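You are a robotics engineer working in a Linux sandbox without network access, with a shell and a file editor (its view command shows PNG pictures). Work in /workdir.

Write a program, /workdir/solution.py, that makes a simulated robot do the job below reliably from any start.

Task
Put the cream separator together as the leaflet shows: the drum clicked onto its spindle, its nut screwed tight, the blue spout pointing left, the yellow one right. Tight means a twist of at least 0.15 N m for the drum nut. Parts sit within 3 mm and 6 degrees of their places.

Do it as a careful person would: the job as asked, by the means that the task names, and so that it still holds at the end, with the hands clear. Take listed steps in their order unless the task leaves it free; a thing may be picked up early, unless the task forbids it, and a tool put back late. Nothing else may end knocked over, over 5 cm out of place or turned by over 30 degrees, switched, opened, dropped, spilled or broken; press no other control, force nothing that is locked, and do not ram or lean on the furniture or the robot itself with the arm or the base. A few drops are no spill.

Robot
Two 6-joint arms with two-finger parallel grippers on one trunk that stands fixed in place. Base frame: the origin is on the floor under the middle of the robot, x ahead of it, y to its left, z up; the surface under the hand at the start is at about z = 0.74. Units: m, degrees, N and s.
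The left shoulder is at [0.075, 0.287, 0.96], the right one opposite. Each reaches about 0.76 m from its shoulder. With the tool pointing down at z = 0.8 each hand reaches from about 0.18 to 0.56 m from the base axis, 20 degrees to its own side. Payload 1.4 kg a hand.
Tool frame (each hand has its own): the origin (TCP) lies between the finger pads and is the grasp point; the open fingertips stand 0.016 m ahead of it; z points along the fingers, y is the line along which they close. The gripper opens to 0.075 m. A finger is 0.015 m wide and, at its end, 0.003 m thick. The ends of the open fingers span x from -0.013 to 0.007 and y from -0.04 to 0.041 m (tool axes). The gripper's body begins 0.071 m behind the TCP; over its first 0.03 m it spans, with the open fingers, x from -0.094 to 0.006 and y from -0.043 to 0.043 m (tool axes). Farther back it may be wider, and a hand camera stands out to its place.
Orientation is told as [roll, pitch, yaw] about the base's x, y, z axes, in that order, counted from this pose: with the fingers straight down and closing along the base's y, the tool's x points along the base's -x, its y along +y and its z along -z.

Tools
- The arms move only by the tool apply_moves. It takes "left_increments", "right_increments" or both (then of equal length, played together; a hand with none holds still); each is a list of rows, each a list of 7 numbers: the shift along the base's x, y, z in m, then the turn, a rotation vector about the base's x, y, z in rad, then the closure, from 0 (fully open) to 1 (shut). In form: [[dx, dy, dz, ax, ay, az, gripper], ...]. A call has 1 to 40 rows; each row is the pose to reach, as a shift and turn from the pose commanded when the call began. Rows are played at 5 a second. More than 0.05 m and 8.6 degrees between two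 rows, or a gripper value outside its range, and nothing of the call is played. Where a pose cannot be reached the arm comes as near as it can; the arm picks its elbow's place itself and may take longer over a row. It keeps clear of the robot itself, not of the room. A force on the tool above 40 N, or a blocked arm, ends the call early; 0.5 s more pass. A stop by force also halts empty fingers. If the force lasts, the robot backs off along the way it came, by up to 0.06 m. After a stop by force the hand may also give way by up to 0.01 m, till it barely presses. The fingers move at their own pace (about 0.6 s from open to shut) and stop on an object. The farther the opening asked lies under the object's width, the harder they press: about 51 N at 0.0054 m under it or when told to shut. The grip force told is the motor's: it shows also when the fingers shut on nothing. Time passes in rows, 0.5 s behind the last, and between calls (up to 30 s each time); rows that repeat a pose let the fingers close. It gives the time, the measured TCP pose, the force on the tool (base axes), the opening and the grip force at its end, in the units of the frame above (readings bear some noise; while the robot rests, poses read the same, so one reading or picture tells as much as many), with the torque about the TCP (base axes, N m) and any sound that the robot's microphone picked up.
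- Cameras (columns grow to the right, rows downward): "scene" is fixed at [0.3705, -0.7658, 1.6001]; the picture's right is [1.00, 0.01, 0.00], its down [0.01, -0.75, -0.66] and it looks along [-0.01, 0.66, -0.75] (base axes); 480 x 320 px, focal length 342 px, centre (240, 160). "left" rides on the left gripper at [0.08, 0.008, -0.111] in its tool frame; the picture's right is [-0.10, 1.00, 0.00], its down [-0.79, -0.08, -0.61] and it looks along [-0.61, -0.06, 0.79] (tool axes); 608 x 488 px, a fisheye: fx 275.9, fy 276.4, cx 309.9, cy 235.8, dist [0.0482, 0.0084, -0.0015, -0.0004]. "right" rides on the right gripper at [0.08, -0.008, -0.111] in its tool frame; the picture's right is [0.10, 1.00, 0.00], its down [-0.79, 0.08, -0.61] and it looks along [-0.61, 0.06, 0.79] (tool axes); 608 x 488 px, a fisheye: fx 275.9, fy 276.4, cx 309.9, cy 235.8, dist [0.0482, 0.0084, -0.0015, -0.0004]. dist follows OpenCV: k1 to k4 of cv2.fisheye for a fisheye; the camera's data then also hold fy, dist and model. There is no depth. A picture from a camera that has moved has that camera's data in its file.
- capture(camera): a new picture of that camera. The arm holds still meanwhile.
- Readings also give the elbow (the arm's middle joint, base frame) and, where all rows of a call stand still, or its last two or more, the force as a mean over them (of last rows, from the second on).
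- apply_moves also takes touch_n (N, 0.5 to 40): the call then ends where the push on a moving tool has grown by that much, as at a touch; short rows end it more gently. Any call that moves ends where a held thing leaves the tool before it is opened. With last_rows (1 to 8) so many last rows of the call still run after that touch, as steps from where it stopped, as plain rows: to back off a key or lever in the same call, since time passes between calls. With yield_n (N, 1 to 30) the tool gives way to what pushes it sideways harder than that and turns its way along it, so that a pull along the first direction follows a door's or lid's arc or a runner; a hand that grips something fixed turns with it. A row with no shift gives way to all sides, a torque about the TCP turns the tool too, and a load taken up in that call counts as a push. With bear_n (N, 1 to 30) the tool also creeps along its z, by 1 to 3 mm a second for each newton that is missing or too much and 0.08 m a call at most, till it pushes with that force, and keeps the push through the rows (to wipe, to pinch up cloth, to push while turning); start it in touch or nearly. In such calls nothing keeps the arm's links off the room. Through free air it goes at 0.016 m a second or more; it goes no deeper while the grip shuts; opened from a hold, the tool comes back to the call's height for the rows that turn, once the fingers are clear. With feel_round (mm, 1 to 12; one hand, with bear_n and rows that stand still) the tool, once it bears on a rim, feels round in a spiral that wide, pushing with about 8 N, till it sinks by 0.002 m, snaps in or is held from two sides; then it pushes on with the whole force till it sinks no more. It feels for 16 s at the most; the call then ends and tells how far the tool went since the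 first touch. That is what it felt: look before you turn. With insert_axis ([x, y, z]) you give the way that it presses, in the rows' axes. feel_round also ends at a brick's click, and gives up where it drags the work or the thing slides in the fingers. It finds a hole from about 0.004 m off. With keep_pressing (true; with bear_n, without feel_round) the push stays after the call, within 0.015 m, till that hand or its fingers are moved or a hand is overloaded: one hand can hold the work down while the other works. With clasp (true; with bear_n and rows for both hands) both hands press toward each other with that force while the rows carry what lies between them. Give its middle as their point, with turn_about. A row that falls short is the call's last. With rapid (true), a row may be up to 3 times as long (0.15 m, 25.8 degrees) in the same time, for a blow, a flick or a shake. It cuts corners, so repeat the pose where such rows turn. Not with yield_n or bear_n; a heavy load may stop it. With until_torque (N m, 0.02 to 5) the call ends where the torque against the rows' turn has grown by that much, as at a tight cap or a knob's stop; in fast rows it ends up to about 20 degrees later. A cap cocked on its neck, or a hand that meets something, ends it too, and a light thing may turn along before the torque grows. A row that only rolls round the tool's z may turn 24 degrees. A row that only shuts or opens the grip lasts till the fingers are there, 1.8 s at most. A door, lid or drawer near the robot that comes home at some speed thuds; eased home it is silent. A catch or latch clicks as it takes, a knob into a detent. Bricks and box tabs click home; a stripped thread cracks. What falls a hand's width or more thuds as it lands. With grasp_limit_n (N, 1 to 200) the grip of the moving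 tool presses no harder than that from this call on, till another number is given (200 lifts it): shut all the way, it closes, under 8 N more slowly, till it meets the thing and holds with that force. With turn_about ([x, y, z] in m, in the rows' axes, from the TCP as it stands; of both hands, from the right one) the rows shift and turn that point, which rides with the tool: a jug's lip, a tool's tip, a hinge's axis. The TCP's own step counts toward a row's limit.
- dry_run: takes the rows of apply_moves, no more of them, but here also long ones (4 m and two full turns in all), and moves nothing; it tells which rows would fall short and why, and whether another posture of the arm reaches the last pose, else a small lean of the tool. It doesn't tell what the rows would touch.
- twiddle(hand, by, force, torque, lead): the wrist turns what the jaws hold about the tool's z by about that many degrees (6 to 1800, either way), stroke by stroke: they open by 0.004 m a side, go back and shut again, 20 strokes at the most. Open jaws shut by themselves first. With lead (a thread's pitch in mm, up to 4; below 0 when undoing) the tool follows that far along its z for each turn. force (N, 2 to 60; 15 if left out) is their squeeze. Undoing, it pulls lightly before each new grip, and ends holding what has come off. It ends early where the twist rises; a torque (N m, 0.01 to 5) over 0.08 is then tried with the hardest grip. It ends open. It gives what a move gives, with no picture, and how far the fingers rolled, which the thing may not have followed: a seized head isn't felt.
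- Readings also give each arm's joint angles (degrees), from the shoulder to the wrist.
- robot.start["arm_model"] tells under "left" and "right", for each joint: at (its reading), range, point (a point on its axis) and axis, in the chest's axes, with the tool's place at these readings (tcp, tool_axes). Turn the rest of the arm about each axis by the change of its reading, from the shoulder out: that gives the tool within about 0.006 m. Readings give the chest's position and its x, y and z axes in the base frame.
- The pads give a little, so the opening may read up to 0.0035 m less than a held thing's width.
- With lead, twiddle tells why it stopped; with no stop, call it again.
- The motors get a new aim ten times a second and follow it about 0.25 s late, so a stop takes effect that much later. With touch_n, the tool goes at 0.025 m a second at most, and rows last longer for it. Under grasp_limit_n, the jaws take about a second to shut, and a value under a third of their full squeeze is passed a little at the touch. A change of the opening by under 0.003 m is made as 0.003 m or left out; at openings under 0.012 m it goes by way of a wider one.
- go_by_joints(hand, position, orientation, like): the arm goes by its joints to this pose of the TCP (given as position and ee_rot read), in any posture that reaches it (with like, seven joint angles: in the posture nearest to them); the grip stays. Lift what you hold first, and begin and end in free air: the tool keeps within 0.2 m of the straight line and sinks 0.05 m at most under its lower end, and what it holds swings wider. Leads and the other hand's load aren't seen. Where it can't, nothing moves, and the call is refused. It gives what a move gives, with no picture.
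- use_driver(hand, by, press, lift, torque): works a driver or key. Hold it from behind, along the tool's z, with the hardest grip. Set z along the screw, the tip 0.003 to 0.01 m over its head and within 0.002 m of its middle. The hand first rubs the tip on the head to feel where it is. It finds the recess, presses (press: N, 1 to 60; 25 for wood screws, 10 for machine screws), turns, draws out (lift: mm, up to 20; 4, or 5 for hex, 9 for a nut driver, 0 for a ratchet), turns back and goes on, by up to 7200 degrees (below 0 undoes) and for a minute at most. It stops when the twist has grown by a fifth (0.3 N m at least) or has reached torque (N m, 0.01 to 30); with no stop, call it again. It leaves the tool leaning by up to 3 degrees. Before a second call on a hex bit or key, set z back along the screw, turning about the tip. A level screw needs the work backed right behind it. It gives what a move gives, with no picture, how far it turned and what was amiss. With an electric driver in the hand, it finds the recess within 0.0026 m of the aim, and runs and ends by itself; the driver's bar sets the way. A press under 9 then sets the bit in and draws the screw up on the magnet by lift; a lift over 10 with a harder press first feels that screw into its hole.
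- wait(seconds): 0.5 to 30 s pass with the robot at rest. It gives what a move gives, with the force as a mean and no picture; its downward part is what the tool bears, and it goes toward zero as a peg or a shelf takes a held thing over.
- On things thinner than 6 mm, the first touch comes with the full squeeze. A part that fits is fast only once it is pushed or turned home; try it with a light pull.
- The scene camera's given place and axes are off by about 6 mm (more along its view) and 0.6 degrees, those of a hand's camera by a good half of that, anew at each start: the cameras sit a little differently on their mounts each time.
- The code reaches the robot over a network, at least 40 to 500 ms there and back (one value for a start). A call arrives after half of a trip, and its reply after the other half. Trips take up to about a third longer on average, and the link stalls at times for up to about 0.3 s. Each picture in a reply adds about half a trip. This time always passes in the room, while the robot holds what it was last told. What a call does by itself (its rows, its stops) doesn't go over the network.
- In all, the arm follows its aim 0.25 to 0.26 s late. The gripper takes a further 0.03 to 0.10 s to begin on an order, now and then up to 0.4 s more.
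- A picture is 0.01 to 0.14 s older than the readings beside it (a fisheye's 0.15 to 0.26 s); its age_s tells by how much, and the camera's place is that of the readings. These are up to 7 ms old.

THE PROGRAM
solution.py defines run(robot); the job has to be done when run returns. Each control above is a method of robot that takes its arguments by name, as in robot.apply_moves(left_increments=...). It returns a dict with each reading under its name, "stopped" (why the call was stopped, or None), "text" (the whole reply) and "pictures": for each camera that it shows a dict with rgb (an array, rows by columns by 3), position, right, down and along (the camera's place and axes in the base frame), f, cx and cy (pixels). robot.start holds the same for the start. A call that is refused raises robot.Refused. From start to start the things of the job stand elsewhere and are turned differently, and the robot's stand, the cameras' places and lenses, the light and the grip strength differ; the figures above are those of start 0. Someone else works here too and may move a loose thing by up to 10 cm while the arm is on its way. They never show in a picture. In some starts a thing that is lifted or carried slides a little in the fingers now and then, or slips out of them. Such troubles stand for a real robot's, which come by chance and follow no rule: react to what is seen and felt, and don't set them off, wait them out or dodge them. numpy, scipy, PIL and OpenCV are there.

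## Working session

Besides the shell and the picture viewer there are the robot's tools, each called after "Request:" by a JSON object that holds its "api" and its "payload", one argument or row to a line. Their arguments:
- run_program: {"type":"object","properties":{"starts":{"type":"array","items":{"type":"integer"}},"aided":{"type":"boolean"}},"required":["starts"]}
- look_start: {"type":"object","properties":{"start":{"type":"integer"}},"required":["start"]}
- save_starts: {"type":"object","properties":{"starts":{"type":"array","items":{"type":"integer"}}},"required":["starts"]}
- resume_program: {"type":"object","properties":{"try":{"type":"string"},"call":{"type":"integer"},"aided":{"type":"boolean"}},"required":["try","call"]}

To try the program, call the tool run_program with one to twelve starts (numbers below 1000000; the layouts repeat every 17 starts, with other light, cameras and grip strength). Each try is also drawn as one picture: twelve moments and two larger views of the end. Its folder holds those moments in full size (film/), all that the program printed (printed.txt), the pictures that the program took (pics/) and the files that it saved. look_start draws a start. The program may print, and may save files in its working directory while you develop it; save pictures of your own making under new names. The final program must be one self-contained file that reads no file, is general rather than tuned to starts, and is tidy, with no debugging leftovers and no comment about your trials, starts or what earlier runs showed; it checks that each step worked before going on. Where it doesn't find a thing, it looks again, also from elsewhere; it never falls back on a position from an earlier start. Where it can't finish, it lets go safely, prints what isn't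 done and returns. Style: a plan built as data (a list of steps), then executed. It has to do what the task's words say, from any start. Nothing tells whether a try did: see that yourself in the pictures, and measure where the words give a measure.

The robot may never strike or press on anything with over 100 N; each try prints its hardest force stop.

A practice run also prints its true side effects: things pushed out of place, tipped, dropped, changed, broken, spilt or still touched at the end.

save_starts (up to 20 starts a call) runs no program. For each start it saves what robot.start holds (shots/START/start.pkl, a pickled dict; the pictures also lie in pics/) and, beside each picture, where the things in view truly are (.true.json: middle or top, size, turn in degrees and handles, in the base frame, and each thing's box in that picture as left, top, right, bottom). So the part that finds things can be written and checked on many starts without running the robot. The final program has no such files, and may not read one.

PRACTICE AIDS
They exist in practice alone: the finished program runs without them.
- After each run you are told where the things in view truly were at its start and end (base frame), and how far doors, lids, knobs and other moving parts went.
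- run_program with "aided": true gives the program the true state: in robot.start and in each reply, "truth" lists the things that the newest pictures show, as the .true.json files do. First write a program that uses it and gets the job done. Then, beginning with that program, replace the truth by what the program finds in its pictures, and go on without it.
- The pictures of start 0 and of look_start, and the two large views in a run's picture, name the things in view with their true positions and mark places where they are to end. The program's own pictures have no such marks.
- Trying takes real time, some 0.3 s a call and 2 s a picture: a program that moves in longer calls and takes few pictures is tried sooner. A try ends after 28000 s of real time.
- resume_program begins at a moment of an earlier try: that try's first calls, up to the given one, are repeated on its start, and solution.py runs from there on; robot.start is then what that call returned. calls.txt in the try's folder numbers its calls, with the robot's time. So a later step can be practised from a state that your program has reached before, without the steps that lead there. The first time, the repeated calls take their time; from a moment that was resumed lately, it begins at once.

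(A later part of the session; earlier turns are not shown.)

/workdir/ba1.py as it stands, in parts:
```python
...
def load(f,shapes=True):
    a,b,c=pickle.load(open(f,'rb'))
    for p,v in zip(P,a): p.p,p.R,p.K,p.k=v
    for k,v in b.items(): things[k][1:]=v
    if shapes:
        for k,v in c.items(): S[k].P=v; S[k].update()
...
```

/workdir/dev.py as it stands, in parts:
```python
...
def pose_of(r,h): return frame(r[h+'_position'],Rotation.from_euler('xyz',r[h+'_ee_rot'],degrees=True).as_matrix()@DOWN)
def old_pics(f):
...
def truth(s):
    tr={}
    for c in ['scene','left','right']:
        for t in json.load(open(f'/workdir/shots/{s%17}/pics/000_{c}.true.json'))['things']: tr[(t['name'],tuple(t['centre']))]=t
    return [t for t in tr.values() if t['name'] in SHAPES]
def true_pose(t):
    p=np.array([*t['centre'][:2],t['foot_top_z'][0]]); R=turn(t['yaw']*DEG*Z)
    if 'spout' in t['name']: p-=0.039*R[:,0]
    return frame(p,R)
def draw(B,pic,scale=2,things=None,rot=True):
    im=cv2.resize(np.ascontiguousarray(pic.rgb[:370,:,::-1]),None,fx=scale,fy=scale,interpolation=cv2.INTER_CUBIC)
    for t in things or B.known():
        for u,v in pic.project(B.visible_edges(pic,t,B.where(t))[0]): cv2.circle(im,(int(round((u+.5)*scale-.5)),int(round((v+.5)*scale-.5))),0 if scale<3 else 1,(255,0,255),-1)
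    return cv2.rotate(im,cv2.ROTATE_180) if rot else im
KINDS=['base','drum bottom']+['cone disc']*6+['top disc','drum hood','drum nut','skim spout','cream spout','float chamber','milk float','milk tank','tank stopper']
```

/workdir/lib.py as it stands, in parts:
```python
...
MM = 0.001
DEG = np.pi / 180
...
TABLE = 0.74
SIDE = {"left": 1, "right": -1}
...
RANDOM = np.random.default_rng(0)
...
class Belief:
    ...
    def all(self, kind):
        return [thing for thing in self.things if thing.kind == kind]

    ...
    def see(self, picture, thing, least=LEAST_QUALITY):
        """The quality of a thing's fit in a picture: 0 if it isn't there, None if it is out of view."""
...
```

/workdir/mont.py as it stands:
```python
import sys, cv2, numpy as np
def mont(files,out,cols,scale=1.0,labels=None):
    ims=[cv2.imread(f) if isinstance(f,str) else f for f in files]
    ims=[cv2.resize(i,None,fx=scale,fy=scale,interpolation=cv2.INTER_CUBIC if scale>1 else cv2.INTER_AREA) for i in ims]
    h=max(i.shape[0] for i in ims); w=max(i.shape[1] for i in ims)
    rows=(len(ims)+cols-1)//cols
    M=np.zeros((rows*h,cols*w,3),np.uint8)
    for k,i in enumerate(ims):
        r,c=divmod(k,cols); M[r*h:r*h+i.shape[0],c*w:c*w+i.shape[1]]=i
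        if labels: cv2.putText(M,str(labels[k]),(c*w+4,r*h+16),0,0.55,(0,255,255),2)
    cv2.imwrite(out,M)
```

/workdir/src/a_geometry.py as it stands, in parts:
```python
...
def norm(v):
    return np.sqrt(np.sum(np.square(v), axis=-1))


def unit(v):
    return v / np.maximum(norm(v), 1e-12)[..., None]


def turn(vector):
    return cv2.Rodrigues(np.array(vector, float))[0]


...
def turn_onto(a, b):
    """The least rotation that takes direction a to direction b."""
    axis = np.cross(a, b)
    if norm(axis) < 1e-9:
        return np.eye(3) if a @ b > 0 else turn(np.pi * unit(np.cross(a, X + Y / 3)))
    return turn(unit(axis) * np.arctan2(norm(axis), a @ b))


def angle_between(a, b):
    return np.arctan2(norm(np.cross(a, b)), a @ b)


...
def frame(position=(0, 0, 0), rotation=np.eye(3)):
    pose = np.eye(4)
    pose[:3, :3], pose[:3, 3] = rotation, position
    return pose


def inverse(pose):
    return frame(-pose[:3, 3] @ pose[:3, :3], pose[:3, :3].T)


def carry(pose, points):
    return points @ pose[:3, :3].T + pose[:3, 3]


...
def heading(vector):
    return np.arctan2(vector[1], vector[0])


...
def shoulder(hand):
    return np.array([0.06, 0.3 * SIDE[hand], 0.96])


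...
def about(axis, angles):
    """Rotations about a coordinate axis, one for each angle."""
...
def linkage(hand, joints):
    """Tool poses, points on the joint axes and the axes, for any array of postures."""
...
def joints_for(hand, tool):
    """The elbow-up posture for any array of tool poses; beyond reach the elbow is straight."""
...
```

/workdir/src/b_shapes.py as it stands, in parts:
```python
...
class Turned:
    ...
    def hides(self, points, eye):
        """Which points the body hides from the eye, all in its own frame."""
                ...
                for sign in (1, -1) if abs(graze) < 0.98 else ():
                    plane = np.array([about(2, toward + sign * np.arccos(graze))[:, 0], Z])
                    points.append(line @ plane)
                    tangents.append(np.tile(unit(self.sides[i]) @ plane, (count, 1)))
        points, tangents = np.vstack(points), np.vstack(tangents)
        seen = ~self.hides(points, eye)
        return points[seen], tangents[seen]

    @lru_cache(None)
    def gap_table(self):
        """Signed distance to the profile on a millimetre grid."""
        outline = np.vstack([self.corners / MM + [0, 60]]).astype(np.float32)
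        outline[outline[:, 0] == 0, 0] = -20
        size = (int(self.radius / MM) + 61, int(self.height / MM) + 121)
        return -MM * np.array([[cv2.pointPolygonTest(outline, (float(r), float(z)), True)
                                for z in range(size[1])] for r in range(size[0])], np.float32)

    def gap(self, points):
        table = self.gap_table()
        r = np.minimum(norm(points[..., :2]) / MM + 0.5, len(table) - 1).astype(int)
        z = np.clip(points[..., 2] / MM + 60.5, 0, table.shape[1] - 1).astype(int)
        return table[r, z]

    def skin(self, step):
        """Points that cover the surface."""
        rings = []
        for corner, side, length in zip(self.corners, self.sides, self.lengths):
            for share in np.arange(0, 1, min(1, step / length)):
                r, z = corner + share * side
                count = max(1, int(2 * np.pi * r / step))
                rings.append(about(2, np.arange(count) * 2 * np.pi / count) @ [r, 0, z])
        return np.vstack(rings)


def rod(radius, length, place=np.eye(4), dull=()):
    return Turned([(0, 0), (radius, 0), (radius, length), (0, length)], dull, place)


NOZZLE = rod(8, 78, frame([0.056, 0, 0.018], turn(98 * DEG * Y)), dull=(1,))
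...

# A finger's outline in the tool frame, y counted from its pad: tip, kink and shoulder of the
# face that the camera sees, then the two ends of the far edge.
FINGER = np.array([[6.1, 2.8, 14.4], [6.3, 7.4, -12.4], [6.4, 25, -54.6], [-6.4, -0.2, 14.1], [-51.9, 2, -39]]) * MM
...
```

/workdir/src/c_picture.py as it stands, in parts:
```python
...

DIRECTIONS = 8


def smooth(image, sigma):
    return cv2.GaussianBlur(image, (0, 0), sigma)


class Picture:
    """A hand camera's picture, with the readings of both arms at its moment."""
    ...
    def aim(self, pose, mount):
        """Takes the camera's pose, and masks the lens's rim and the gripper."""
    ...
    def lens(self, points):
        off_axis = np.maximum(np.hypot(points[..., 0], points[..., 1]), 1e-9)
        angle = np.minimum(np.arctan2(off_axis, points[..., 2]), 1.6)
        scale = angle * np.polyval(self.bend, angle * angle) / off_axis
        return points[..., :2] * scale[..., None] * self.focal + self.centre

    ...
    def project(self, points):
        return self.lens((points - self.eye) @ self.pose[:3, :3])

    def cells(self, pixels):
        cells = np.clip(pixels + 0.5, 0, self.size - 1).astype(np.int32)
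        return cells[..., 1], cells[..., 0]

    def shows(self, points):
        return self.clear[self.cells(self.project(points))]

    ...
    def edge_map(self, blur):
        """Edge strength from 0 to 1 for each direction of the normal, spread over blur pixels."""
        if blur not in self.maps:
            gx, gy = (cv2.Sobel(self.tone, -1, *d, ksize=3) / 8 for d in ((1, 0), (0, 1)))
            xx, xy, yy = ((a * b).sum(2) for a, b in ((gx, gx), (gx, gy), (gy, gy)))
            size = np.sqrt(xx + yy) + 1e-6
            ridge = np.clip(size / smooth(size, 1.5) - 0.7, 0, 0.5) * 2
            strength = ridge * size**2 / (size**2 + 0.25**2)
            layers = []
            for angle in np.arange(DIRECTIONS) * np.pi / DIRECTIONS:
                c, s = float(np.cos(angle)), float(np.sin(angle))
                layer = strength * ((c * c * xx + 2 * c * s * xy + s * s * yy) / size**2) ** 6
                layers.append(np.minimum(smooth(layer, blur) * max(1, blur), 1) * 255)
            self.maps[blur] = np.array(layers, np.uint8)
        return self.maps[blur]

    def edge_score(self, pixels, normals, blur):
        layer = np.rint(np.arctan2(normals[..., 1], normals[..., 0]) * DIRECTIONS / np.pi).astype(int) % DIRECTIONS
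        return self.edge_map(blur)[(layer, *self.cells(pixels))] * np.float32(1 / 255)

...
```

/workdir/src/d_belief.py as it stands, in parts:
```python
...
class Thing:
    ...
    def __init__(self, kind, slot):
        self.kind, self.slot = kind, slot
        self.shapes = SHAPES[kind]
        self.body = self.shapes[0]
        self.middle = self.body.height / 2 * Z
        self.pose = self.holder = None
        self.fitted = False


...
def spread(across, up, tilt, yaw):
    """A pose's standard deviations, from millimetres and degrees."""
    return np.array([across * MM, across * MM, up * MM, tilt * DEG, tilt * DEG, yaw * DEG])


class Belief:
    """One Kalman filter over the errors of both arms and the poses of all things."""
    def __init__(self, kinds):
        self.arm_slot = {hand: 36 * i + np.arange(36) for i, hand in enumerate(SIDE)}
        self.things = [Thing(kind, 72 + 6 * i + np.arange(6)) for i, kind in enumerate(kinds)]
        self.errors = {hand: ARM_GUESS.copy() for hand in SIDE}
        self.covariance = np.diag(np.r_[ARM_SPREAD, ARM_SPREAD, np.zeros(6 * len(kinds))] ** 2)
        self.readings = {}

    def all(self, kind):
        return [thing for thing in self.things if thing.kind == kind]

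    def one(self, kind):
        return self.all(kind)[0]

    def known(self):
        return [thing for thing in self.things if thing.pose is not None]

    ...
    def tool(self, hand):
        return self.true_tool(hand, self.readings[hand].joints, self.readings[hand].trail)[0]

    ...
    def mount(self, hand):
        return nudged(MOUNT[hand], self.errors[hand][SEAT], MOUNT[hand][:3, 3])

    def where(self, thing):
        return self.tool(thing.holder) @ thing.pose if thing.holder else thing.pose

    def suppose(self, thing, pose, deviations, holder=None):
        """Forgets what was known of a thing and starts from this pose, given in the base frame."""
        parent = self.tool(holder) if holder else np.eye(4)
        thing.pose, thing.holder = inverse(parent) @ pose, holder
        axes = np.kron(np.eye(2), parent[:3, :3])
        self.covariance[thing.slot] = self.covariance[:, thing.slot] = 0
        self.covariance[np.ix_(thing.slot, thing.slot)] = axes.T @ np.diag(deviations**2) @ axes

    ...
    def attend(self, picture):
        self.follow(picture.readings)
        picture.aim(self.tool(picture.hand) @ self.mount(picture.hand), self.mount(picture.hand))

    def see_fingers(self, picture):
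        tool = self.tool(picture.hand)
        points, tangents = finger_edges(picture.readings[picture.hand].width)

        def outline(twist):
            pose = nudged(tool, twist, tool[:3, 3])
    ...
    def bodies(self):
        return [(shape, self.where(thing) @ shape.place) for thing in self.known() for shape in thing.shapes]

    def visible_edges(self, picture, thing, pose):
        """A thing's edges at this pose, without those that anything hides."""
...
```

```bash
cd /workdir && cat > t3.py <<'EOF'
from dev import *
import collections
S=collections.defaultdict(list); out={}
for s in range(9):
    P=old_pics(f'runs/009_start{s}/log.pkl'); B=Belief(KINDS); T=truth(s)
    for t in T:
        if t['tilt']<5:
            th=[x for x in B.all(t['name']) if x.pose is None][0]; B.suppose(th,true_pose(t),spread(0.5,0.3,0.2,1 if 'spout' in t['name'] else .01))
    order=sorted(B.known(),key=lambda t:-t.body.radius); Q=[]; tabs=[]
    for p in P:
        B.attend(p); B.see_fingers(p); Q.append([B.see(p,t) for t in order])
    g=np.stack(np.meshgrid(np.arange(.33,.66,.01),np.arange(-.55,.6,.01),[TABLE]),-1).reshape(-1,3)
    votes=np.zeros(len(g))
    for p in P:
        k=p.shows(g); c=p.rgb[p.cells(p.project(g[k]))].astype(float); w=(c[:,0]>c[:,1]*1.1)&(c[:,1]>c[:,2]); tab=np.median(c[w],0); tabs.append(tab)
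        L=np.log((smooth(p.rgb.astype(np.float32),0.8)+6)/(tab+6)); F=np.stack([L[...,0]-L[...,1],L[...,2]-L[...,1],L[...,1]],-1)
        S['table'].append(F[p.cells(p.project(g[k][w]))][::10])
        for t in order:
            Xs=carry(t.pose,t.body.skin(0.005)); k=p.shows(Xs)
            for sh,pl in B.bodies():
                if k.any(): k[k]=~sh.hides(carry(inverse(pl),Xs[k]),carry(inverse(pl),p.eye))
            if k.sum()>10: S[t.kind].append(F[p.cells(p.project(Xs[k]))][RANDOM.integers(0,k.sum(),40)])
    Q=np.array(Q,float); print(s,'rejected',(Q==0).sum(),'min',np.nanmin(np.where(Q==0,9,Q)).round(2),'table',np.min(tabs,0),np.max(tabs,0),[(i,order[j].kind) for i,j in zip(*np.nonzero(Q==0))])
    out[s]=B
for k,v in S.items():
    v=np.vstack(v); print(f'{k:14}',*[np.percentile(v[:,i],[10,25,50,75,90]) for i in range(3)])
pickle.dump({k:np.vstack(v) for k,v in S.items()},open('colours.pkl','wb'))
EOF
python t3.py
```

```text
0 rejected 3 min 0.48 table [119.  82.  48.] [179. 128.  82.] [(np.int64(2), 'milk float'), (np.int64(3), 'milk float'), (np.int64(11), 'milk float')]
1 rejected 1 min 0.48 table [108.  78.  45.] [149. 104.  62.] [(np.int64(7), 'drum nut')]
2 rejected 1 min 0.52 table [89. 62. 35.] [120.  82.  48.] [(np.int64(8), 'drum bottom')]
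3 rejected 0 min 0.51 table [112.  84.  53.] [175. 124.  81.] []
4 rejected 7 min 0.46 table [97. 68. 44.] [140. 107.  74.] [(np.int64(0), 'drum nut'), (np.int64(1), 'drum nut'), (np.int64(2), 'milk float'), (np.int64(3), 'milk float'), (np.int64(5), 'drum nut'), (np.int64(10), 'milk float'), (np.int64(11), 'milk float')]
5 rejected 3 min 0.42 table [102.  72.  39.] [145. 101.  64.] [(np.int64(1), 'drum nut'), (np.int64(5), 'drum nut'), (np.int64(9), 'float chamber')]
6 rejected 5 min 0.46 table [80.  60.  37.5] [117.  86.  63.] [(np.int64(2), 'milk float'), (np.int64(3), 'drum nut'), (np.int64(5), 'drum bottom'), (np.int64(10), 'drum nut'), (np.int64(11), 'drum nut')]
7 rejected 1 min 0.44 table [80. 58. 39.] [137.  97.  62.] [(np.int64(9), 'cream spout')]
8 rejected 0 min 0.52 table [103.  70.  38.] [127.  84.  50.] []
table          [-0.13 -0.07 -0.01  0.02  0.04] [-0.15 -0.06 -0.    0.08  0.17] [-0.33 -0.14  0.    0.15  0.52]
milk tank      [-0.33 -0.31 -0.12 -0.07 -0.02] [-0.06  0.06  0.18  0.4   0.44] [-0.62 -0.33 -0.16 -0.01  0.26]
skim spout     [-0.8  -0.73 -0.62 -0.43 -0.29] [0.46 0.58 0.69 0.76 0.81] [-0.47 -0.3  -0.07  0.14  0.33]
cream spout    [-0.17 -0.14 -0.11 -0.07 -0.04] [-0.98 -0.82 -0.64 -0.43 -0.27] [-0.2   0.01  0.21  0.39  0.53]
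float chamber  [-0.3  -0.29 -0.26 -0.21 -0.15] [0.25 0.3  0.34 0.38 0.4 ] [-0.1   0.17  0.43  0.61  0.74]
drum hood      [-0.35 -0.3  -0.2  -0.07 -0.02] [0.04 0.14 0.26 0.36 0.42] [-0.42 -0.21  0.03  0.24  0.48]
cone disc      [-0.31 -0.27 -0.21 -0.16 -0.13] [0.06 0.13 0.23 0.34 0.4 ] [0.2  0.33 0.45 0.58 0.73]
top disc       [0.13 0.27 0.58 0.8  0.9 ] [-0.07 -0.01  0.1   0.2   0.27] [-0.84 -0.65 -0.42 -0.07  0.2 ]
drum nut       [-0.18 -0.09 -0.02  0.08  0.18] [-0.87 -0.6  -0.39 -0.19  0.03] [-0.72 -0.46 -0.18  0.09  0.2 ]
tank stopper   [-0.28 -0.13 -0.06  0.    0.05] [-0.32 -0.22 -0.01  0.16  0.32] [-0.87 -0.67 -0.26  0.14  0.34]
milk float     [-0.1   0.07  0.17  0.24  0.29] [-0.55 -0.4  -0.27 -0.12  0.06] [-0.55 -0.21  0.17  0.44  0.62]
drum bottom    [-0.33 -0.32 -0.3  -0.25 -0.18] [0.24 0.33 0.39 0.42 0.45] [0.05 0.36 0.59 0.83 1.02]
```

```bash
cd /workdir && cat > t4.py <<'EOF'
from dev import *
ims=[]
g=np.stack(np.meshgrid(np.arange(.33,.66,.01),np.arange(-.55,.6,.01),[TABLE]),-1).reshape(-1,3)
for s,i in [(0,12),(4,11),(6,13),(7,12)]:
    P=old_pics(f'runs/009_start{s}/log.pkl'); B=Belief(KINDS); p=P[i]; B.attend(p)
    k=p.shows(g); c=p.rgb[p.cells(p.project(g[k]))].astype(float); w=(c[:,0]>c[:,1]*1.1)&(c[:,1]>c[:,2]); tab=np.median(c[w],0)
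    L=np.log((smooth(p.rgb.astype(np.float32),0.8)+6)/(tab+6)); F=np.stack([L[...,0]-L[...,1],L[...,2]-L[...,1],L[...,1]],-1)
    r=lambda x:cv2.rotate(np.ascontiguousarray(x[:330]),cv2.ROTATE_180)
    ims+=[r(p.rgb[...,::-1]),r(np.clip(np.stack([128+F[...,1]*250,128+0*F[...,0],128+F[...,0]*300],-1),0,255).astype(np.uint8)),r(cv2.cvtColor(p.edge_map(1).max(0),cv2.COLOR_GRAY2BGR))]
mont(ims,'v/a.png',3)
EOF
python t4.py
```

```text
(no output)
```

View /workdir/v/a.png

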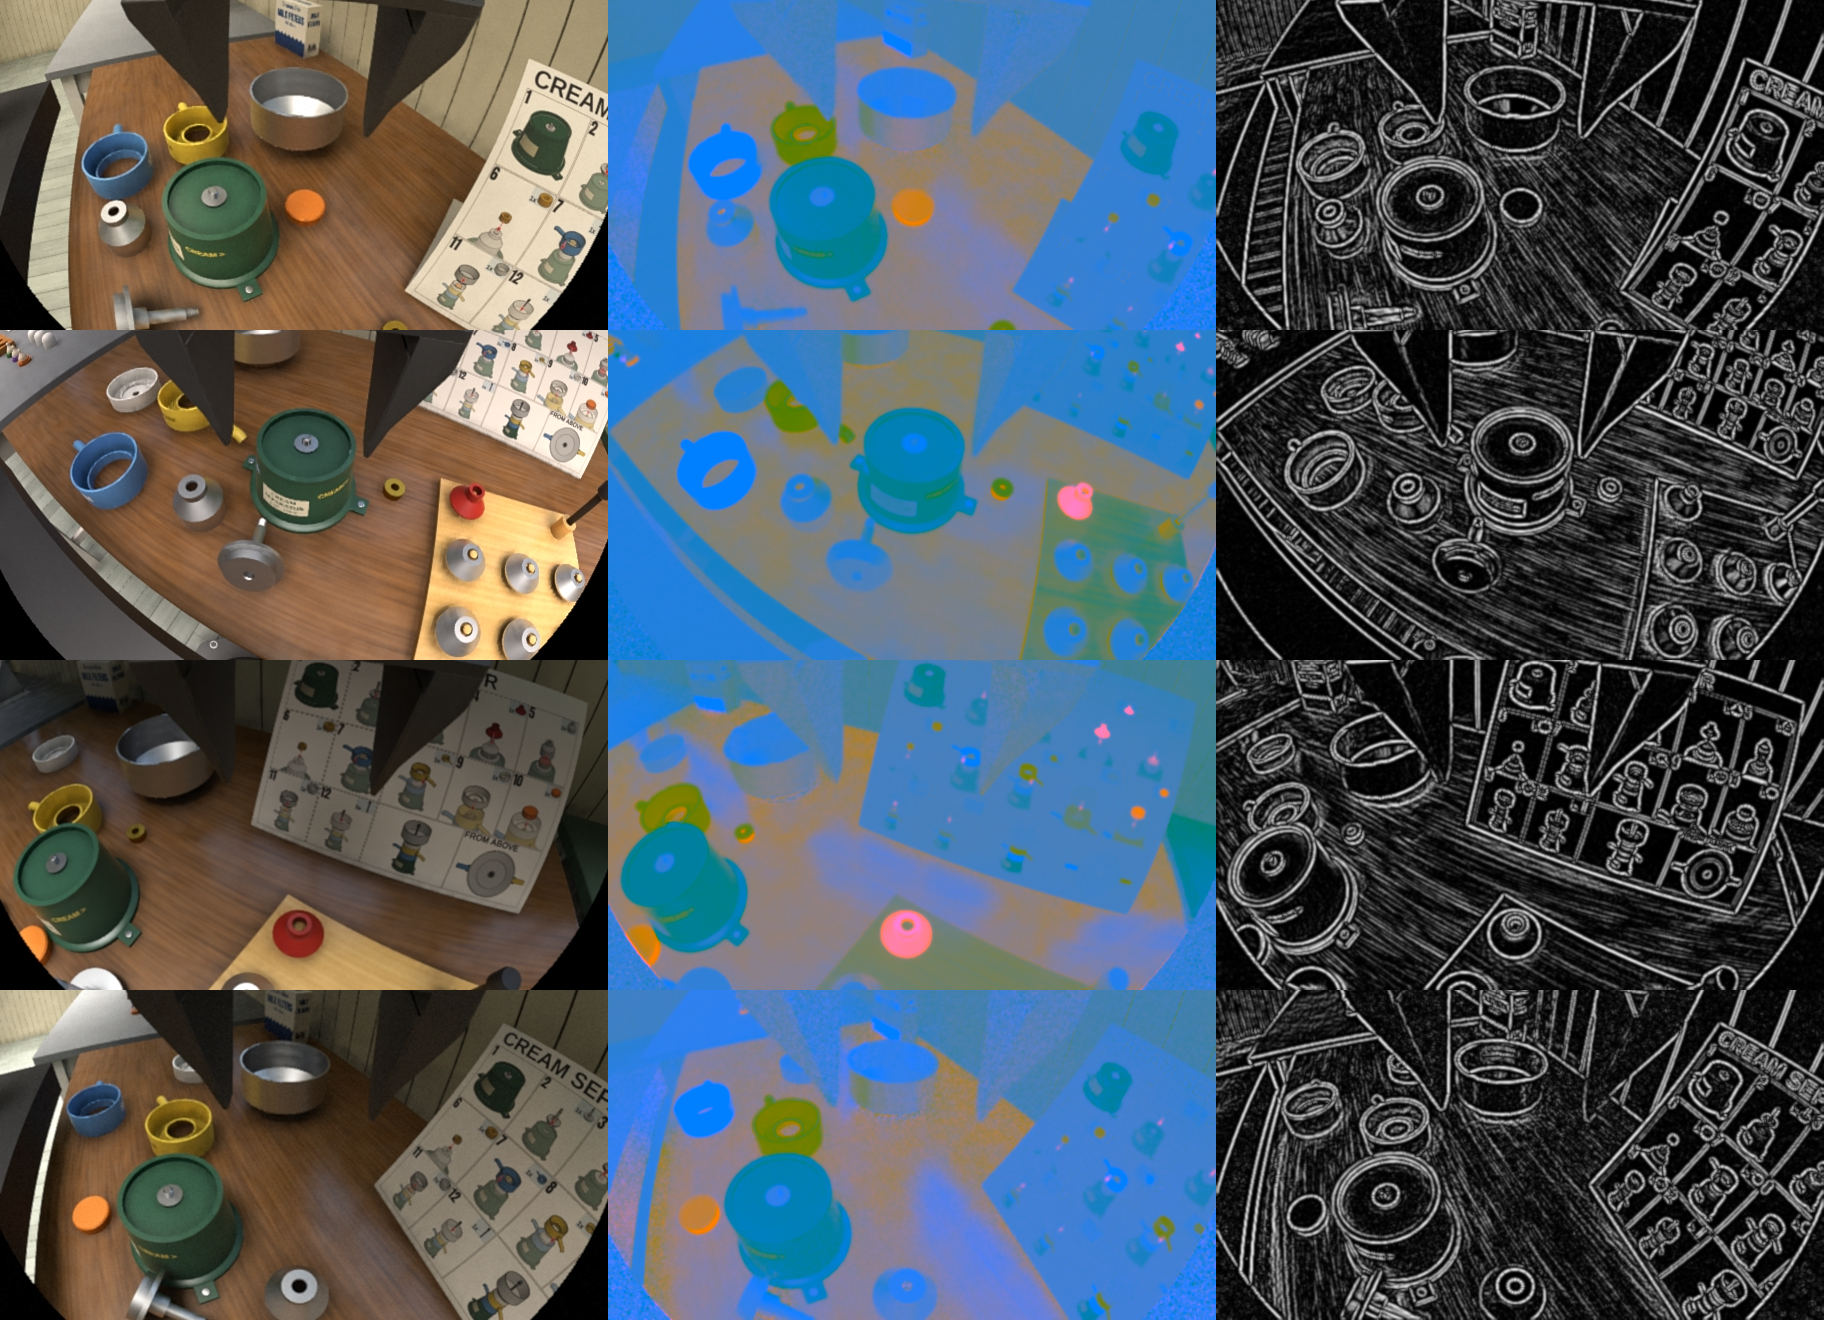

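```bash
cd /workdir && python - <<'EOF'
import re
s=open('src/c_picture.py').read()
s=s.replace('''DIRECTIONS = 8
''','''DIRECTIONS = 8

# Hues as log(red / green) and log(blue / green) against the table's wood, and their widths.
HUES = {"green": (-0.85, 0.2, 0.25, 0.16), "blue": (-0.75, 0.72, 0.25, 0.2), "yellow": (-0.11, -0.75, 0.13, 0.32),
        "red": (0.75, 0.1, 0.3, 0.25), "orange": (0.24, -0.38, 0.13, 0.25), "brass": (-0.1, -0.6, 0.14, 0.28),
        "grey": (-0.31, 0.38, 0.11, 0.17), "wood": (0, 0, 0.08, 0.18)}
TABLE_TOP = np.stack(np.meshgrid(np.arange(0.3, 0.68, 0.012), np.arange(-0.55, 0.6, 0.012), [TABLE]), -1).reshape(-1, 3)
''')
s=s.replace("size**2 + 0.25**2","size**2 + 0.3**2")
s=s.replace('''    def edge_score(self''','''    def wood(self):
        """The table's colour, where enough of it shows."""
        colours = self.rgb[self.cells(self.project(TABLE_TOP[self.shows(TABLE_TOP)]))].astype(float) + 6
        brown = (colours[:, 0] > 1.1 * colours[:, 1]) & (colours[:, 1] > colours[:, 2])
        return np.median(colours[brown], 0) if brown.sum() > 150 else None

    def hue_score(self, pixels, hue, wood):
        if hue not in self.maps:
            shade = np.log((smooth(self.rgb.astype(np.float32), 0.8) + 6) / wood.astype(np.float32))
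            off = (shade[..., ::2] - shade[..., 1:2] - HUES[hue][:2]) / HUES[hue][2:]
            self.maps[hue] = (255 * np.exp(-0.5 * np.sum(off**2, axis=2))).astype(np.uint8)
        return self.maps[hue][self.cells(pixels)] * np.float32(1 / 255)

    def edge_score(self''')
open('src/c_picture.py','w').write(s)
s=open('src/b_shapes.py').read()
s=s.replace('''    def skin(self, step):''','''    @lru_cache(None)
    def templates(self):
        """Edge points, their tangents and inner points, as seen from every tenth degree off the axis."""
        skin, views = self.skin(self.reach / 8), []
        for angle in np.arange(19) * 10 * DEG:
            sideways = turn(angle * Y)
            eye = self.height / 2 * Z + 0.33 * sideways[:, 2] + 1e-4 * X
            points, tangents = self.edges(eye, self.reach / 10)
            inner = skin[~self.hides(skin, eye)]
            behind = inner + 2 * (inner - eye)
            cover = sum(self.hides(behind + 7 * MM * side, eye).astype(int) for side in np.r_[sideways.T[:2], -sideways.T[:2]])
            inner = inner[cover == cover.max()]
            views.append([part[np.linspace(0, len(part) - 1, count).astype(int)]
                          for part, count in ((points, 48), (tangents, 48), (inner, 16))])
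        return [np.array(part, np.float32) for part in zip(*views)]

    def rests(self):
        """Each way to lie on a flat top, as the axis's tilt and the origin's height."""
        both = np.vstack([self.corners, self.corners * [-1, 1]])
        hull = cv2.convexHull(both.astype(np.float32))[:, 0].astype(float)
        found = [(0.0, 0.0)]
        for a, b in zip(hull, np.roll(hull, -1, 0)):
            down = unit(b - a)[::-1] * [1, -1]
            share = (np.array([0, 0.35 * self.height]) - a) @ (b - a) / ((b - a) @ (b - a))
            if down[0] > -1e-6 and down[1] > -0.99 and norm(b - a) > 10 * MM and 0 < share < 1:
                found.append((np.arccos(-down[1]), down @ a))
        return found

    def skin(self, step):''')
s=s.replace('''
# A finger's outline''','''HUE_OF = {"base": "green", "top disc": "red", "drum nut": "brass", "skim spout": "blue", "cream spout": "yellow",
          "milk float": "orange"}

# A finger's outline''')
open('src/b_shapes.py','w').write(s)
s=open('src/d_belief.py').read()
s=s.replace('''        self.body = self.shapes[0]
''','''        self.body, self.hue = self.shapes[0], HUE_OF.get(kind, "grey")
''')
s=s.replace('''        self.readings = {}

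''','''        self.readings = {}
        self.woods = {hand: [] for hand in SIDE}

''',1)
s=s.replace('''        picture.aim(self.tool(picture.hand) @ self.mount(picture.hand), self.mount(picture.hand))
''','''        picture.aim(self.tool(picture.hand) @ self.mount(picture.hand), self.mount(picture.hand))
        if len(self.woods[picture.hand]) < 9 and (wood := picture.wood()) is not None:
            self.woods[picture.hand].append(wood)

    def hue_score(self, picture, pixels, hue):
        return picture.hue_score(pixels, hue, np.median(self.woods[picture.hand], 0))
''')
open('src/d_belief.py','w').write(s)
EOF
cat > src/e_finding.py <<'EOF'


# ---------------------------------------------------------------- finding things

BOARD = TABLE + 12 * MM
PEG_SEAT = TABLE + 22 * MM
GRID = np.stack(np.meshgrid(np.arange(0.12, 0.9, 0.008), np.arange(-0.68, 0.8, 0.008), indexing="ij"), -1)


def in_sight(belief, picture, points, ignore):
    """Which points neither the gripper nor a known thing hides."""
    seen = picture.shows(points)
    rays, ranges = unit(points - picture.eye), norm(points - picture.eye)
    for thing in belief.known():
        pose = belief.where(thing)
        middle = carry(pose, thing.middle) - picture.eye
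        near = seen & (middle @ middle - (rays @ middle) ** 2 < thing.body.reach**2)
        near &= ranges > norm(middle) - thing.body.reach
        if thing is not ignore and near.any():
            seen[near] = ~thing.body.hides(carry(inverse(pose), points[near]), carry(inverse(pose), picture.eye))
    return seen


def hue_votes(belief, pictures, points, hue, ignore=None):
    """For each point, how well the pictures that show it agree on this hue."""
    total, count = np.zeros(len(points)), np.full(len(points), 0.5)
    for picture in pictures:
        seen = in_sight(belief, picture, points, ignore)
        total += seen * belief.hue_score(picture, picture.project(points), hue)
        count += seen
    return total / count


def likeness(belief, pictures, thing, middles, axes, blur):
    """How much each place and axis looks like the thing, over all pictures that show it."""
    total, weights = np.zeros(len(middles)), np.full(len(middles), 0.6)
    for picture in pictures:
        some = np.flatnonzero(in_sight(belief, picture, middles, thing))
        if not len(some):
            continue
        toward, axis = picture.eye - middles[some], axes[some]
        view = np.rint(np.arccos(np.clip(np.sum(unit(toward) * axis, axis=1), -1, 1)) / (10 * DEG)).astype(int)
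        across = unit(np.cross(axis, toward))
        basis = (np.stack([np.cross(across, axis), across, axis], 1) @ picture.pose[:3, :3]).astype(np.float32)
        origin = ((-toward - thing.middle[2] * axis) @ picture.pose[:3, :3]).astype(np.float32)[:, None]
        points, tangents, inner = (part[view] @ basis for part in thing.body.templates())
        pixels = picture.lens(points + origin)
        along = picture.lens(points + origin + np.float32(MM) * tangents) - pixels
        clear = picture.clear[picture.cells(pixels)]
        edges = np.sum(picture.edge_score(pixels, along[..., ::-1] * [1, -1], blur) * clear, axis=1)
        hue = belief.hue_score(picture, picture.lens(inner + origin), thing.hue).mean(1)
        weight = clear.mean(1) ** 2 * np.minimum(1, (0.35 / norm(toward)) ** 2)
        total[some] += weight * edges / np.maximum(clear.sum(1), 1) * (0.25 + 0.75 * hue)
        weights[some] += weight
    return total / weights


def vacant(belief, thing, middles):
    """Which places no other known thing takes up."""
    free = np.ones(len(middles), bool)
    for other in belief.known():
        if other is not thing and not other.holder:
            room = 0.8 * (min(thing.body.radius, thing.middle[2] + 10 * MM) + min(other.body.radius, other.body.reach))
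            free &= norm((middles - carry(other.pose, other.middle))[:, :2]) > room
    return free


def leaders(middles, merit, apart, count):
    """The best places that lie some way apart."""
    chosen = []
    for i in np.argsort(-merit)[:3000]:
        if len(chosen) < count and (not chosen or norm(middles[chosen] - middles[i]).min() > apart):
            chosen.append(i)
    return chosen


def candidates(belief, pictures, thing, rests, near=None, count=6):
    """Poses at which the thing may be, best first, with their likeness. Rests are (tilt, origin's z)."""
    middles, axes = [], []
    for tilt, height in rests:
        level = np.dstack([GRID, np.full(GRID.shape[:2], height + np.cos(tilt) * thing.middle[2])]).reshape(-1, 3)
        votes = hue_votes(belief, pictures, level, thing.hue, thing).reshape(GRID.shape[:2])
        likely = (smooth(votes, max(0.7, thing.body.radius / 0.016)) > 0.1).ravel() & vacant(belief, thing, level)
        likely &= np.minimum(*(norm((level - shoulder(hand))[:, :2]) for hand in SIDE)) < 0.82
        if near is not None:
            likely &= norm((level - near[0])[:, :2]) < near[1]
        for yaw in np.arange(0, 360, 24 if np.sin(tilt) > 0.1 else 360) * DEG:
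            middles.append(level[likely])
            axes.append(np.tile(turn(yaw * Z) @ turn(tilt * Y) @ Z, (likely.sum(), 1)))
    middles, axes = np.vstack(middles), np.vstack(axes)
    if not len(middles):
        return []
    merit = np.concatenate([likeness(belief, pictures, thing, middles[i:i + 5000], axes[i:i + 5000], 4)
                            for i in range(0, len(middles), 5000)])
    best = leaders(middles + 0.03 * axes, merit, 0.02, 2 * count + 6)
    middles, axes = middles[best], axes[best]
    for blur, shift, lean in [(2, 4, 8), (2, 3, 8), (2, 2, 6), (1, 1.5, 4), (1, 1, 3), (1, 0.6, 2)]:
        jitter = RANDOM.normal(size=(2, len(middles), 50, 3)) * (np.arange(50) > 0)[:, None]
        lean *= DEG * np.where(np.abs(axes[:, 2]) > 0.7, 0.008 / thing.body.reach, 1)[:, None, None]
        middles = (middles[:, None] + jitter[0] * shift * MM * [1, 1, 0.4]).reshape(-1, 3)
        axes = unit(axes[:, None] + jitter[1] * lean * [1, 1, 0.3]).reshape(-1, 3)
        merit = likeness(belief, pictures, thing, middles, axes, blur)
        best = merit.reshape(-1, 50).argmax(1) + np.arange(0, len(merit), 50)
        middles, axes, merit = middles[best], axes[best], merit[best]
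    return [(frame(middles[i] - thing.middle[2] * axes[i], turn_onto(Z, axes[i])), merit[i])
            for i in leaders(middles, merit * vacant(belief, thing, middles), 0.02, count)]


def find_yaw(belief, pictures, thing):
    """Turns a spout to where its nozzle shows, and the base to where its lugs show."""
    if thing.kind == "base":
        marks = np.array([[x, side * r, 4] for side in (1, -1) for r in (78, 84, 90) for x in (-7, 7)]) * MM
        yaws = np.arange(-60, 61) * DEG
    else:
        marks = carry(NOZZLE.place, np.linspace(0.2, 0.95, 8)[:, None] * NOZZLE.height * Z)
        yaws = np.arange(0, 360, 1.5) * DEG
    points = carry(thing.pose, (about(2, yaws) @ marks.T).transpose(0, 2, 1))
    votes = hue_votes(belief, pictures, points.reshape(-1, 3), thing.hue, thing if thing.kind != "base" else None)
    votes = votes.reshape(len(yaws), -1).mean(1)
    votes = sum(np.roll(votes, k) for k in range(-2, 3))
    return thing.pose @ frame(rotation=turn(yaws[votes.argmax()] * Z))
EOF
cat > t5.py <<'EOF'
from dev import *
def sweep(B,P,things):
    Q=[]
    for p in P:
        B.attend(p); B.see_fingers(p); Q.append([B.see(p,t) for t in things])
    return np.array(Q,float)
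for s in map(int,sys.argv[1:]):
    t0=time.time(); P=old_pics(f'runs/009_start{s}/log.pkl'); B=Belief(KINDS); T=truth(s)
    for p in P: B.attend(p)
    level=np.dstack([GRID,np.full(GRID.shape[:2],TABLE+0.06)]).reshape(-1,3)
    v=smooth(hue_votes(B,P,level,'green').reshape(GRID.shape[:2])*(np.abs(GRID[...,1])<0.4),4); b=B.one('base')
    B.suppose(b,frame([*level[v.argmax()][:2],TABLE]),spread(20,0.1,0.05,0.01)); p0=b.pose[:3,3].copy()
    Q=sweep(B,P,[b]); B.suppose(b,find_yaw(B,P,b),spread(2,0.1,0.05,2))
    print(s,'base',v.max().round(2),p0*1000,b.pose[:3,3]*1000,'yaw',round(heading(b.pose[:,0])/DEG,1),Q.T[0])
    for group in (['skim spout','cream spout','milk tank','float chamber','top disc','milk float'],['cone disc','drum hood','drum bottom','tank stopper','drum nut']):
        for k in group:
            th=B.one(k); rests=[(0,{'cone disc':PEG_SEAT,'top disc':PEG_SEAT,'tank stopper':BOARD}.get(k,TABLE))]
            if k=='drum bottom': rests+=[(a,TABLE+z) for a,z in th.body.rests()[1:]]
            t1=time.time(); C=candidates(B,P,th,rests,count=len(B.all(k))+2); tt=[t for t in T if t['name']==k]
            def err(pose): return min(norm(carry(pose,th.middle)[:2]-(true_pose(t)[:2,3] if 'spout' in k else t['centre'][:2])) for t in tt)*1000 if tt else -1
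            print(f'   {k:14} {time.time()-t1:.1f}s',' '.join(f'{m:.2f}({err(p):.0f}mm,{angle_between(p[:3,2],Z)/DEG:.0f}°)' for p,m in C))
            for x,(p,m) in zip(B.all(k),C):
                up=angle_between(p[:3,2],Z)<12*DEG
                if up: p=frame([*carry(p,th.middle)[:2],rests[0][1]])
                B.suppose(x,p,spread(3,0.3,0.2,0.01) if up else spread(3,2,4,4))
                if 'spout' in k: B.suppose(x,find_yaw(B,P,x),spread(3,.3,.2,3))
        Q=sweep(B,P,sorted(B.known(),key=lambda t:-t.body.radius))
    print('   rejected',(Q==0).sum(),'of',(Q>=0).sum(),'base',b.pose[:3,3]*1000,round(heading(b.pose[:,0])/DEG,1),'spouts',[(round(heading(B.one(t['name']).pose[:,0])/DEG,1),t['yaw']) for t in T if 'spout' in t['name']],round(time.time()-t0))
mont([draw(B,P[i],1.5) for i in (4,5,10,13)],'v/a.png',2)
EOF
python t5.py 0 6 8
```

```text
0 base 0.61 [400.  88. 740.] [406.26  81.89 740.  ] yaw -0.0 [0.79 0.78 0.75 0.78 0.88 0.82  nan 0.78 0.74 0.69 0.79 0.77 0.78 0.79  nan  nan]
   skim spout     1.1s 0.41(3mm,1°) 0.04(95mm,4°) 0.04(97mm,1°)
   cream spout    0.6s 0.38(3mm,0°) 0.05(39mm,1°) 0.04(47mm,2°)
   milk tank      1.5s 0.34(2mm,0°) 0.08(473mm,3°) 0.08(546mm,1°)
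   float chamber  0.8s 0.34(2mm,3°) 0.09(964mm,5°) 0.09(665mm,5°)
   top disc       0.6s 0.34(2mm,1°) 0.06(22mm,3°)
   milk float     0.7s 0.33(2mm,3°) 0.04(58mm,5°) 0.03(153mm,8°)
   cone disc      1.1s 0.36(1mm,2°) 0.36(2mm,2°) 0.35(2mm,1°) 0.32(2mm,2°) 0.31(2mm,1°) 0.30(2mm,3°) 0.17(272mm,6°) 0.13(366mm,7°)
   drum hood      0.9s 0.32(3mm,1°) 0.10(702mm,7°) 0.10(416mm,8°)
   drum bottom    13.0s 0.24(3mm,112°) 0.17(586mm,128°) 0.15(409mm,52°)
   tank stopper   0.7s 0.19(1041mm,2°) 0.18(966mm,2°) 0.17(812mm,4°)
   drum nut       0.6s 0.26(3mm,3°) 0.08(204mm,12°) 0.07(535mm,11°)
   rejected 2 of 159 base [406.49  81.85 739.93] 0.0 spouts [(np.float64(90.9), 91.0), (np.float64(91.1), 93.0)] 25
6 base 0.53 [424.  40. 740.] [405.74  25.48 740.  ] yaw -2.0 [0.72 0.68 0.76 0.69 0.81 0.79  nan 0.75 0.7  0.66 0.73 0.69 0.73 0.74  nan  nan]
   skim spout     0.9s 0.32(8mm,2°) 0.09(23mm,1°) 0.04(577mm,7°)
   cream spout    0.8s 0.30(7mm,1°) 0.06(19mm,4°) 0.04(38mm,1°)
   milk tank      1.2s 0.24(8mm,1°) 0.06(292mm,2°) 0.06(287mm,2°)
   float chamber  0.8s 0.33(7mm,2°) 0.07(900mm,2°) 0.06(580mm,4°)
   top disc       0.6s 0.23(9mm,1°) 0.06(16mm,6°) 0.03(26mm,6°)
   milk float     0.6s 0.22(1mm,6°) 0.04(495mm,3°) 0.03(561mm,5°)
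   cone disc      0.9s 0.34(3mm,1°) 0.33(4mm,1°) 0.32(5mm,1°) 0.31(4mm,1°) 0.28(4mm,1°) 0.27(5mm,1°) 0.18(342mm,9°) 0.16(126mm,5°)
   drum hood      0.8s 0.30(2mm,0°) 0.17(221mm,3°) 0.09(494mm,1°)
   drum bottom    12.8s 0.39(2mm,1°) 0.16(351mm,54°) 0.16(344mm,54°)
   tank stopper   0.7s 0.20(1097mm,3°) 0.17(900mm,2°) 0.16(1073mm,1°)
   drum nut       0.8s 0.26(5mm,4°) 0.11(245mm,9°) 0.08(464mm,15°)
   rejected 3 of 164 base [406.53  27.37 739.98] -0.6 spouts [(np.float64(78.9), 80.0), (np.float64(102.1), 105.0)] 24
8 base 0.64 [504. -24. 740.] [506.63 -22.48 740.  ] yaw 0.0 [0.66 0.69 0.78 0.71 0.75 0.73 0.62 0.49 0.73 0.74 0.8  0.69 0.76 0.81 0.77 0.77]
   skim spout     1.2s 0.42(3mm,1°) 0.07(22mm,3°) 0.05(548mm,4°)
   cream spout    0.8s 0.40(4mm,0°) 0.05(49mm,3°)
   milk tank      1.2s 0.28(4mm,1°) 0.07(375mm,0°) 0.07(406mm,1°)
   float chamber  0.8s 0.37(4mm,1°) 0.09(890mm,4°) 0.08(389mm,4°)
   top disc       0.7s 0.26(3mm,1°) 0.04(35mm,6°) 0.04(21mm,9°)
   milk float     0.7s 0.38(3mm,1°) 0.05(339mm,3°) 0.05(326mm,9°)
   cone disc      1.0s 0.34(3mm,2°) 0.32(4mm,2°) 0.30(3mm,2°) 0.30(3mm,2°) 0.28(4mm,2°) 0.25(4mm,5°) 0.21(254mm,7°) 0.15(240mm,9°)
   drum hood      0.8s 0.28(2mm,0°) 0.11(369mm,3°) 0.10(548mm,3°)
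   drum bottom    13.3s 0.24(3mm,113°) 0.22(105mm,45°) 0.19(338mm,121°)
   tank stopper   0.8s 0.16(923mm,1°) 0.13(273mm,5°) 0.13(166mm,5°)
   drum nut       0.7s 0.21(4mm,4°) 0.11(385mm,31°) 0.09(346mm,17°)
   rejected 3 of 200 base [506.09 -23.16 739.93] -0.0 spouts [(np.float64(84.2), 86.0), (np.float64(-88.5), -91.0)] 25
```

```bash
cd /workdir && cat > t6.py <<'EOF'
from dev import *
for f in ['runs/009_start%d/log.pkl'%s for s in (0,3,6,8)]+['runs/006_start0/log.pkl']:
    L=pickle.load(open(f,'rb'))
    for h in SIDE:
        D=[];T=[]
        for e in L:
            if e['kind']=='move' and e['h']==h:
                r=e['r']; q=joints_for(h,pose_of(r,h)); qc=joints_for(h,frame(*e['cmd'])); tool,P,A=linkage(h,q)
                J=np.vstack([np.cross(A,tool[:3,3]-P).T,A.T]); D.append(qc-q); T.append(J.T@np.r_[r.get(h+'_mean force',r[h+'_contact_force']),r[h+'_ft_torque']])
        D=np.array(D);T=np.array(T)
        if len(D)>5:
            fit=[np.polyfit(D[:,j],T[:,j],1) for j in range(6)]
            print(f[5:15],h[0],'K',np.array([x[0] for x in fit]),'c',np.array([x[1] for x in fit]),'res',np.array([np.std(T[:,j]-np.polyval(fit[j],D[:,j])) for j in range(6)]),'band',np.abs(D).mean(0)/DEG)
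EOF
python t6.py
```

```text
009_start0 l K [ -7.49  21.45 -57.38  29.22  -1.95  -6.8 ] c [ 0.02  0.09 -0.01  0.19  0.01 -0.02] res [0.09 0.28 0.66 1.19 0.06 0.09] band [0.27 1.32 1.26 0.54 0.56 0.51]
009_start0 r K [ -6.04  38.44 -78.5    6.21  -1.61 -10.6 ] c [-0.01  0.15  0.08 -0.07  0.02 -0.04] res [0.13 0.21 0.98 1.25 0.08 0.07] band [0.2  0.9  0.8  0.85 0.47 0.48]
009_start3 l K [-15.08  28.   -78.26  32.57  -1.52  -6.09] c [ 0.    0.08 -0.08  0.1  -0.01 -0.02] res [0.13 0.19 0.5  1.24 0.08 0.08] band [0.32 1.24 1.06 0.5  0.69 0.76]
009_start3 r K [-19.17  33.92 -90.74  25.92  -1.43  -6.41] c [-0.04  0.05 -0.42 -0.02 -0.01 -0.01] res [0.08 0.25 0.77 1.26 0.1  0.08] band [0.28 1.05 0.84 0.64 0.63 0.58]
009_start6 l K [ -12.32   36.15 -145.1   -21.72   -1.16   -8.07] c [-0.02  0.08 -0.17 -0.25  0.03 -0.02] res [0.08 0.23 0.55 1.2  0.06 0.06] band [0.22 0.88 0.55 0.5  0.45 0.56]
009_start6 r K [ -12.32   38.28 -112.24   13.53   -2.76   -5.59] c [ 0.01  0.07  0.2   0.01 -0.02 -0.02] res [0.08 0.31 0.72 1.24 0.06 0.1 ] band [0.19 0.8  0.71 0.63 0.38 0.69]
009_start8 l K [ -14.81   36.21 -109.49  -40.74    1.51   -7.25] c [-0.01  0.15 -0.35 -0.15  0.01 -0.02] res [0.08 0.15 0.54 1.23 0.09 0.08] band [0.36 0.99 0.76 0.41 0.46 0.7 ]
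009_start8 r K [-10.61  40.6  -95.57  26.39   0.38 -10.04] c [ 0.    0.1  -0.32  0.02  0.01 -0.03] res [0.07 0.15 0.78 1.24 0.07 0.08] band [0.21 0.88 0.78 0.51 0.56 0.53]
006_start0 l K [-24.34 -22.7  -35.41   2.43   3.74  -5.83] c [0.01 0.04 0.11 0.1  0.   0.  ] res [0.21 0.41 0.47 0.39 0.09 0.03] band [0.31 1.03 0.63 0.56 0.6  0.46]
006_start0 r K [ 96.24  27.78 -19.14  24.68 -54.13  -0.53] c [-0.76  0.36 -0.68 -0.07 -0.29  0.02] res [0.09 0.17 0.34 0.15 0.03 0.03] band [0.33 0.9  0.65 1.   0.43 0.43]
```

```bash
cd /workdir && cat > t7.py <<'EOF'
from dev import *
s=0; P=old_pics(f'runs/005_start0/log.pkl'); B=Belief(KINDS); T=truth(s)
for t in T:
    if t['tilt']<5:
        th=[x for x in B.all(t['name']) if x.pose is None][0]; B.suppose(th,true_pose(t),spread(0.5,0.3,0.2,0.01))
B.suppose(B.one('base'),frame([.4055,.081,TABLE]),spread(2,.1,.05,.01))
order=sorted(B.known(),key=lambda t:-t.body.radius)
for p in P:
    B.attend(p); B.see_fingers(p); q=[B.see(p,t) for t in order]
pickle.dump((B,P),open('cal5.pkl','wb'))
EOF
cat >> dev.py <<'EOF'
def zoomed(B,p,target,half,W=480,things=None,up=Z,marks=True):
    o=p.eye; a=target-o; D=norm(a); a=a/D; r=unit(np.cross(a,up)); d=np.cross(a,r); f=W/2/(half/D)
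    u,v=np.meshgrid(np.arange(W)-W/2,np.arange(W)-W/2)
    m=p.project(o+(a+u[...,None]/f*r+v[...,None]/f*d)).astype(np.float32)
    im=cv2.remap(np.ascontiguousarray(p.rgb[...,::-1]),m[...,0],m[...,1],cv2.INTER_LANCZOS4)
    for t in (things or B.known()) if marks else []:
        c=B.visible_edges(p,t,B.where(t))[0]-o
        for x,y,z in zip(c@r,c@d,c@a):
            if z>0: cv2.circle(im,(int(round(x/z*f+W/2)),int(round(y/z*f+W/2))),1,(255,0,255),-1)
    return im
EOF
python t7.py; cat > t8.py <<'EOF'
from dev import *
B,P=pickle.load(open('cal5.pkl','rb')); ims=[]
for k,loc,half in [('skim spout',[0.085,0,0.015],0.07),('cream spout',[0.085,0,0.015],0.07),('base',[0,-0.08,0.005],0.03)]:
    c=carry(B.one(k).pose,np.array(loc)); sc=[(norm(c-p.eye)+0.15*abs(unit(c-p.eye)@B.one(k).pose[:3,0])*(k!='base'),i) for i,p in enumerate(P) if in_sight(B,p,c[None],B.one(k) if k!='base' else None)[0] and p.shows(c+0.03*np.r_[np.eye(3),-np.eye(3)]).all()]
    for d,i in sorted(sc)[:8:2]: ims.append(zoomed(B,P[i],c,half))
mont(ims,'v/a.png',4)
EOF
python t8.py
```

```text
(no output)
```

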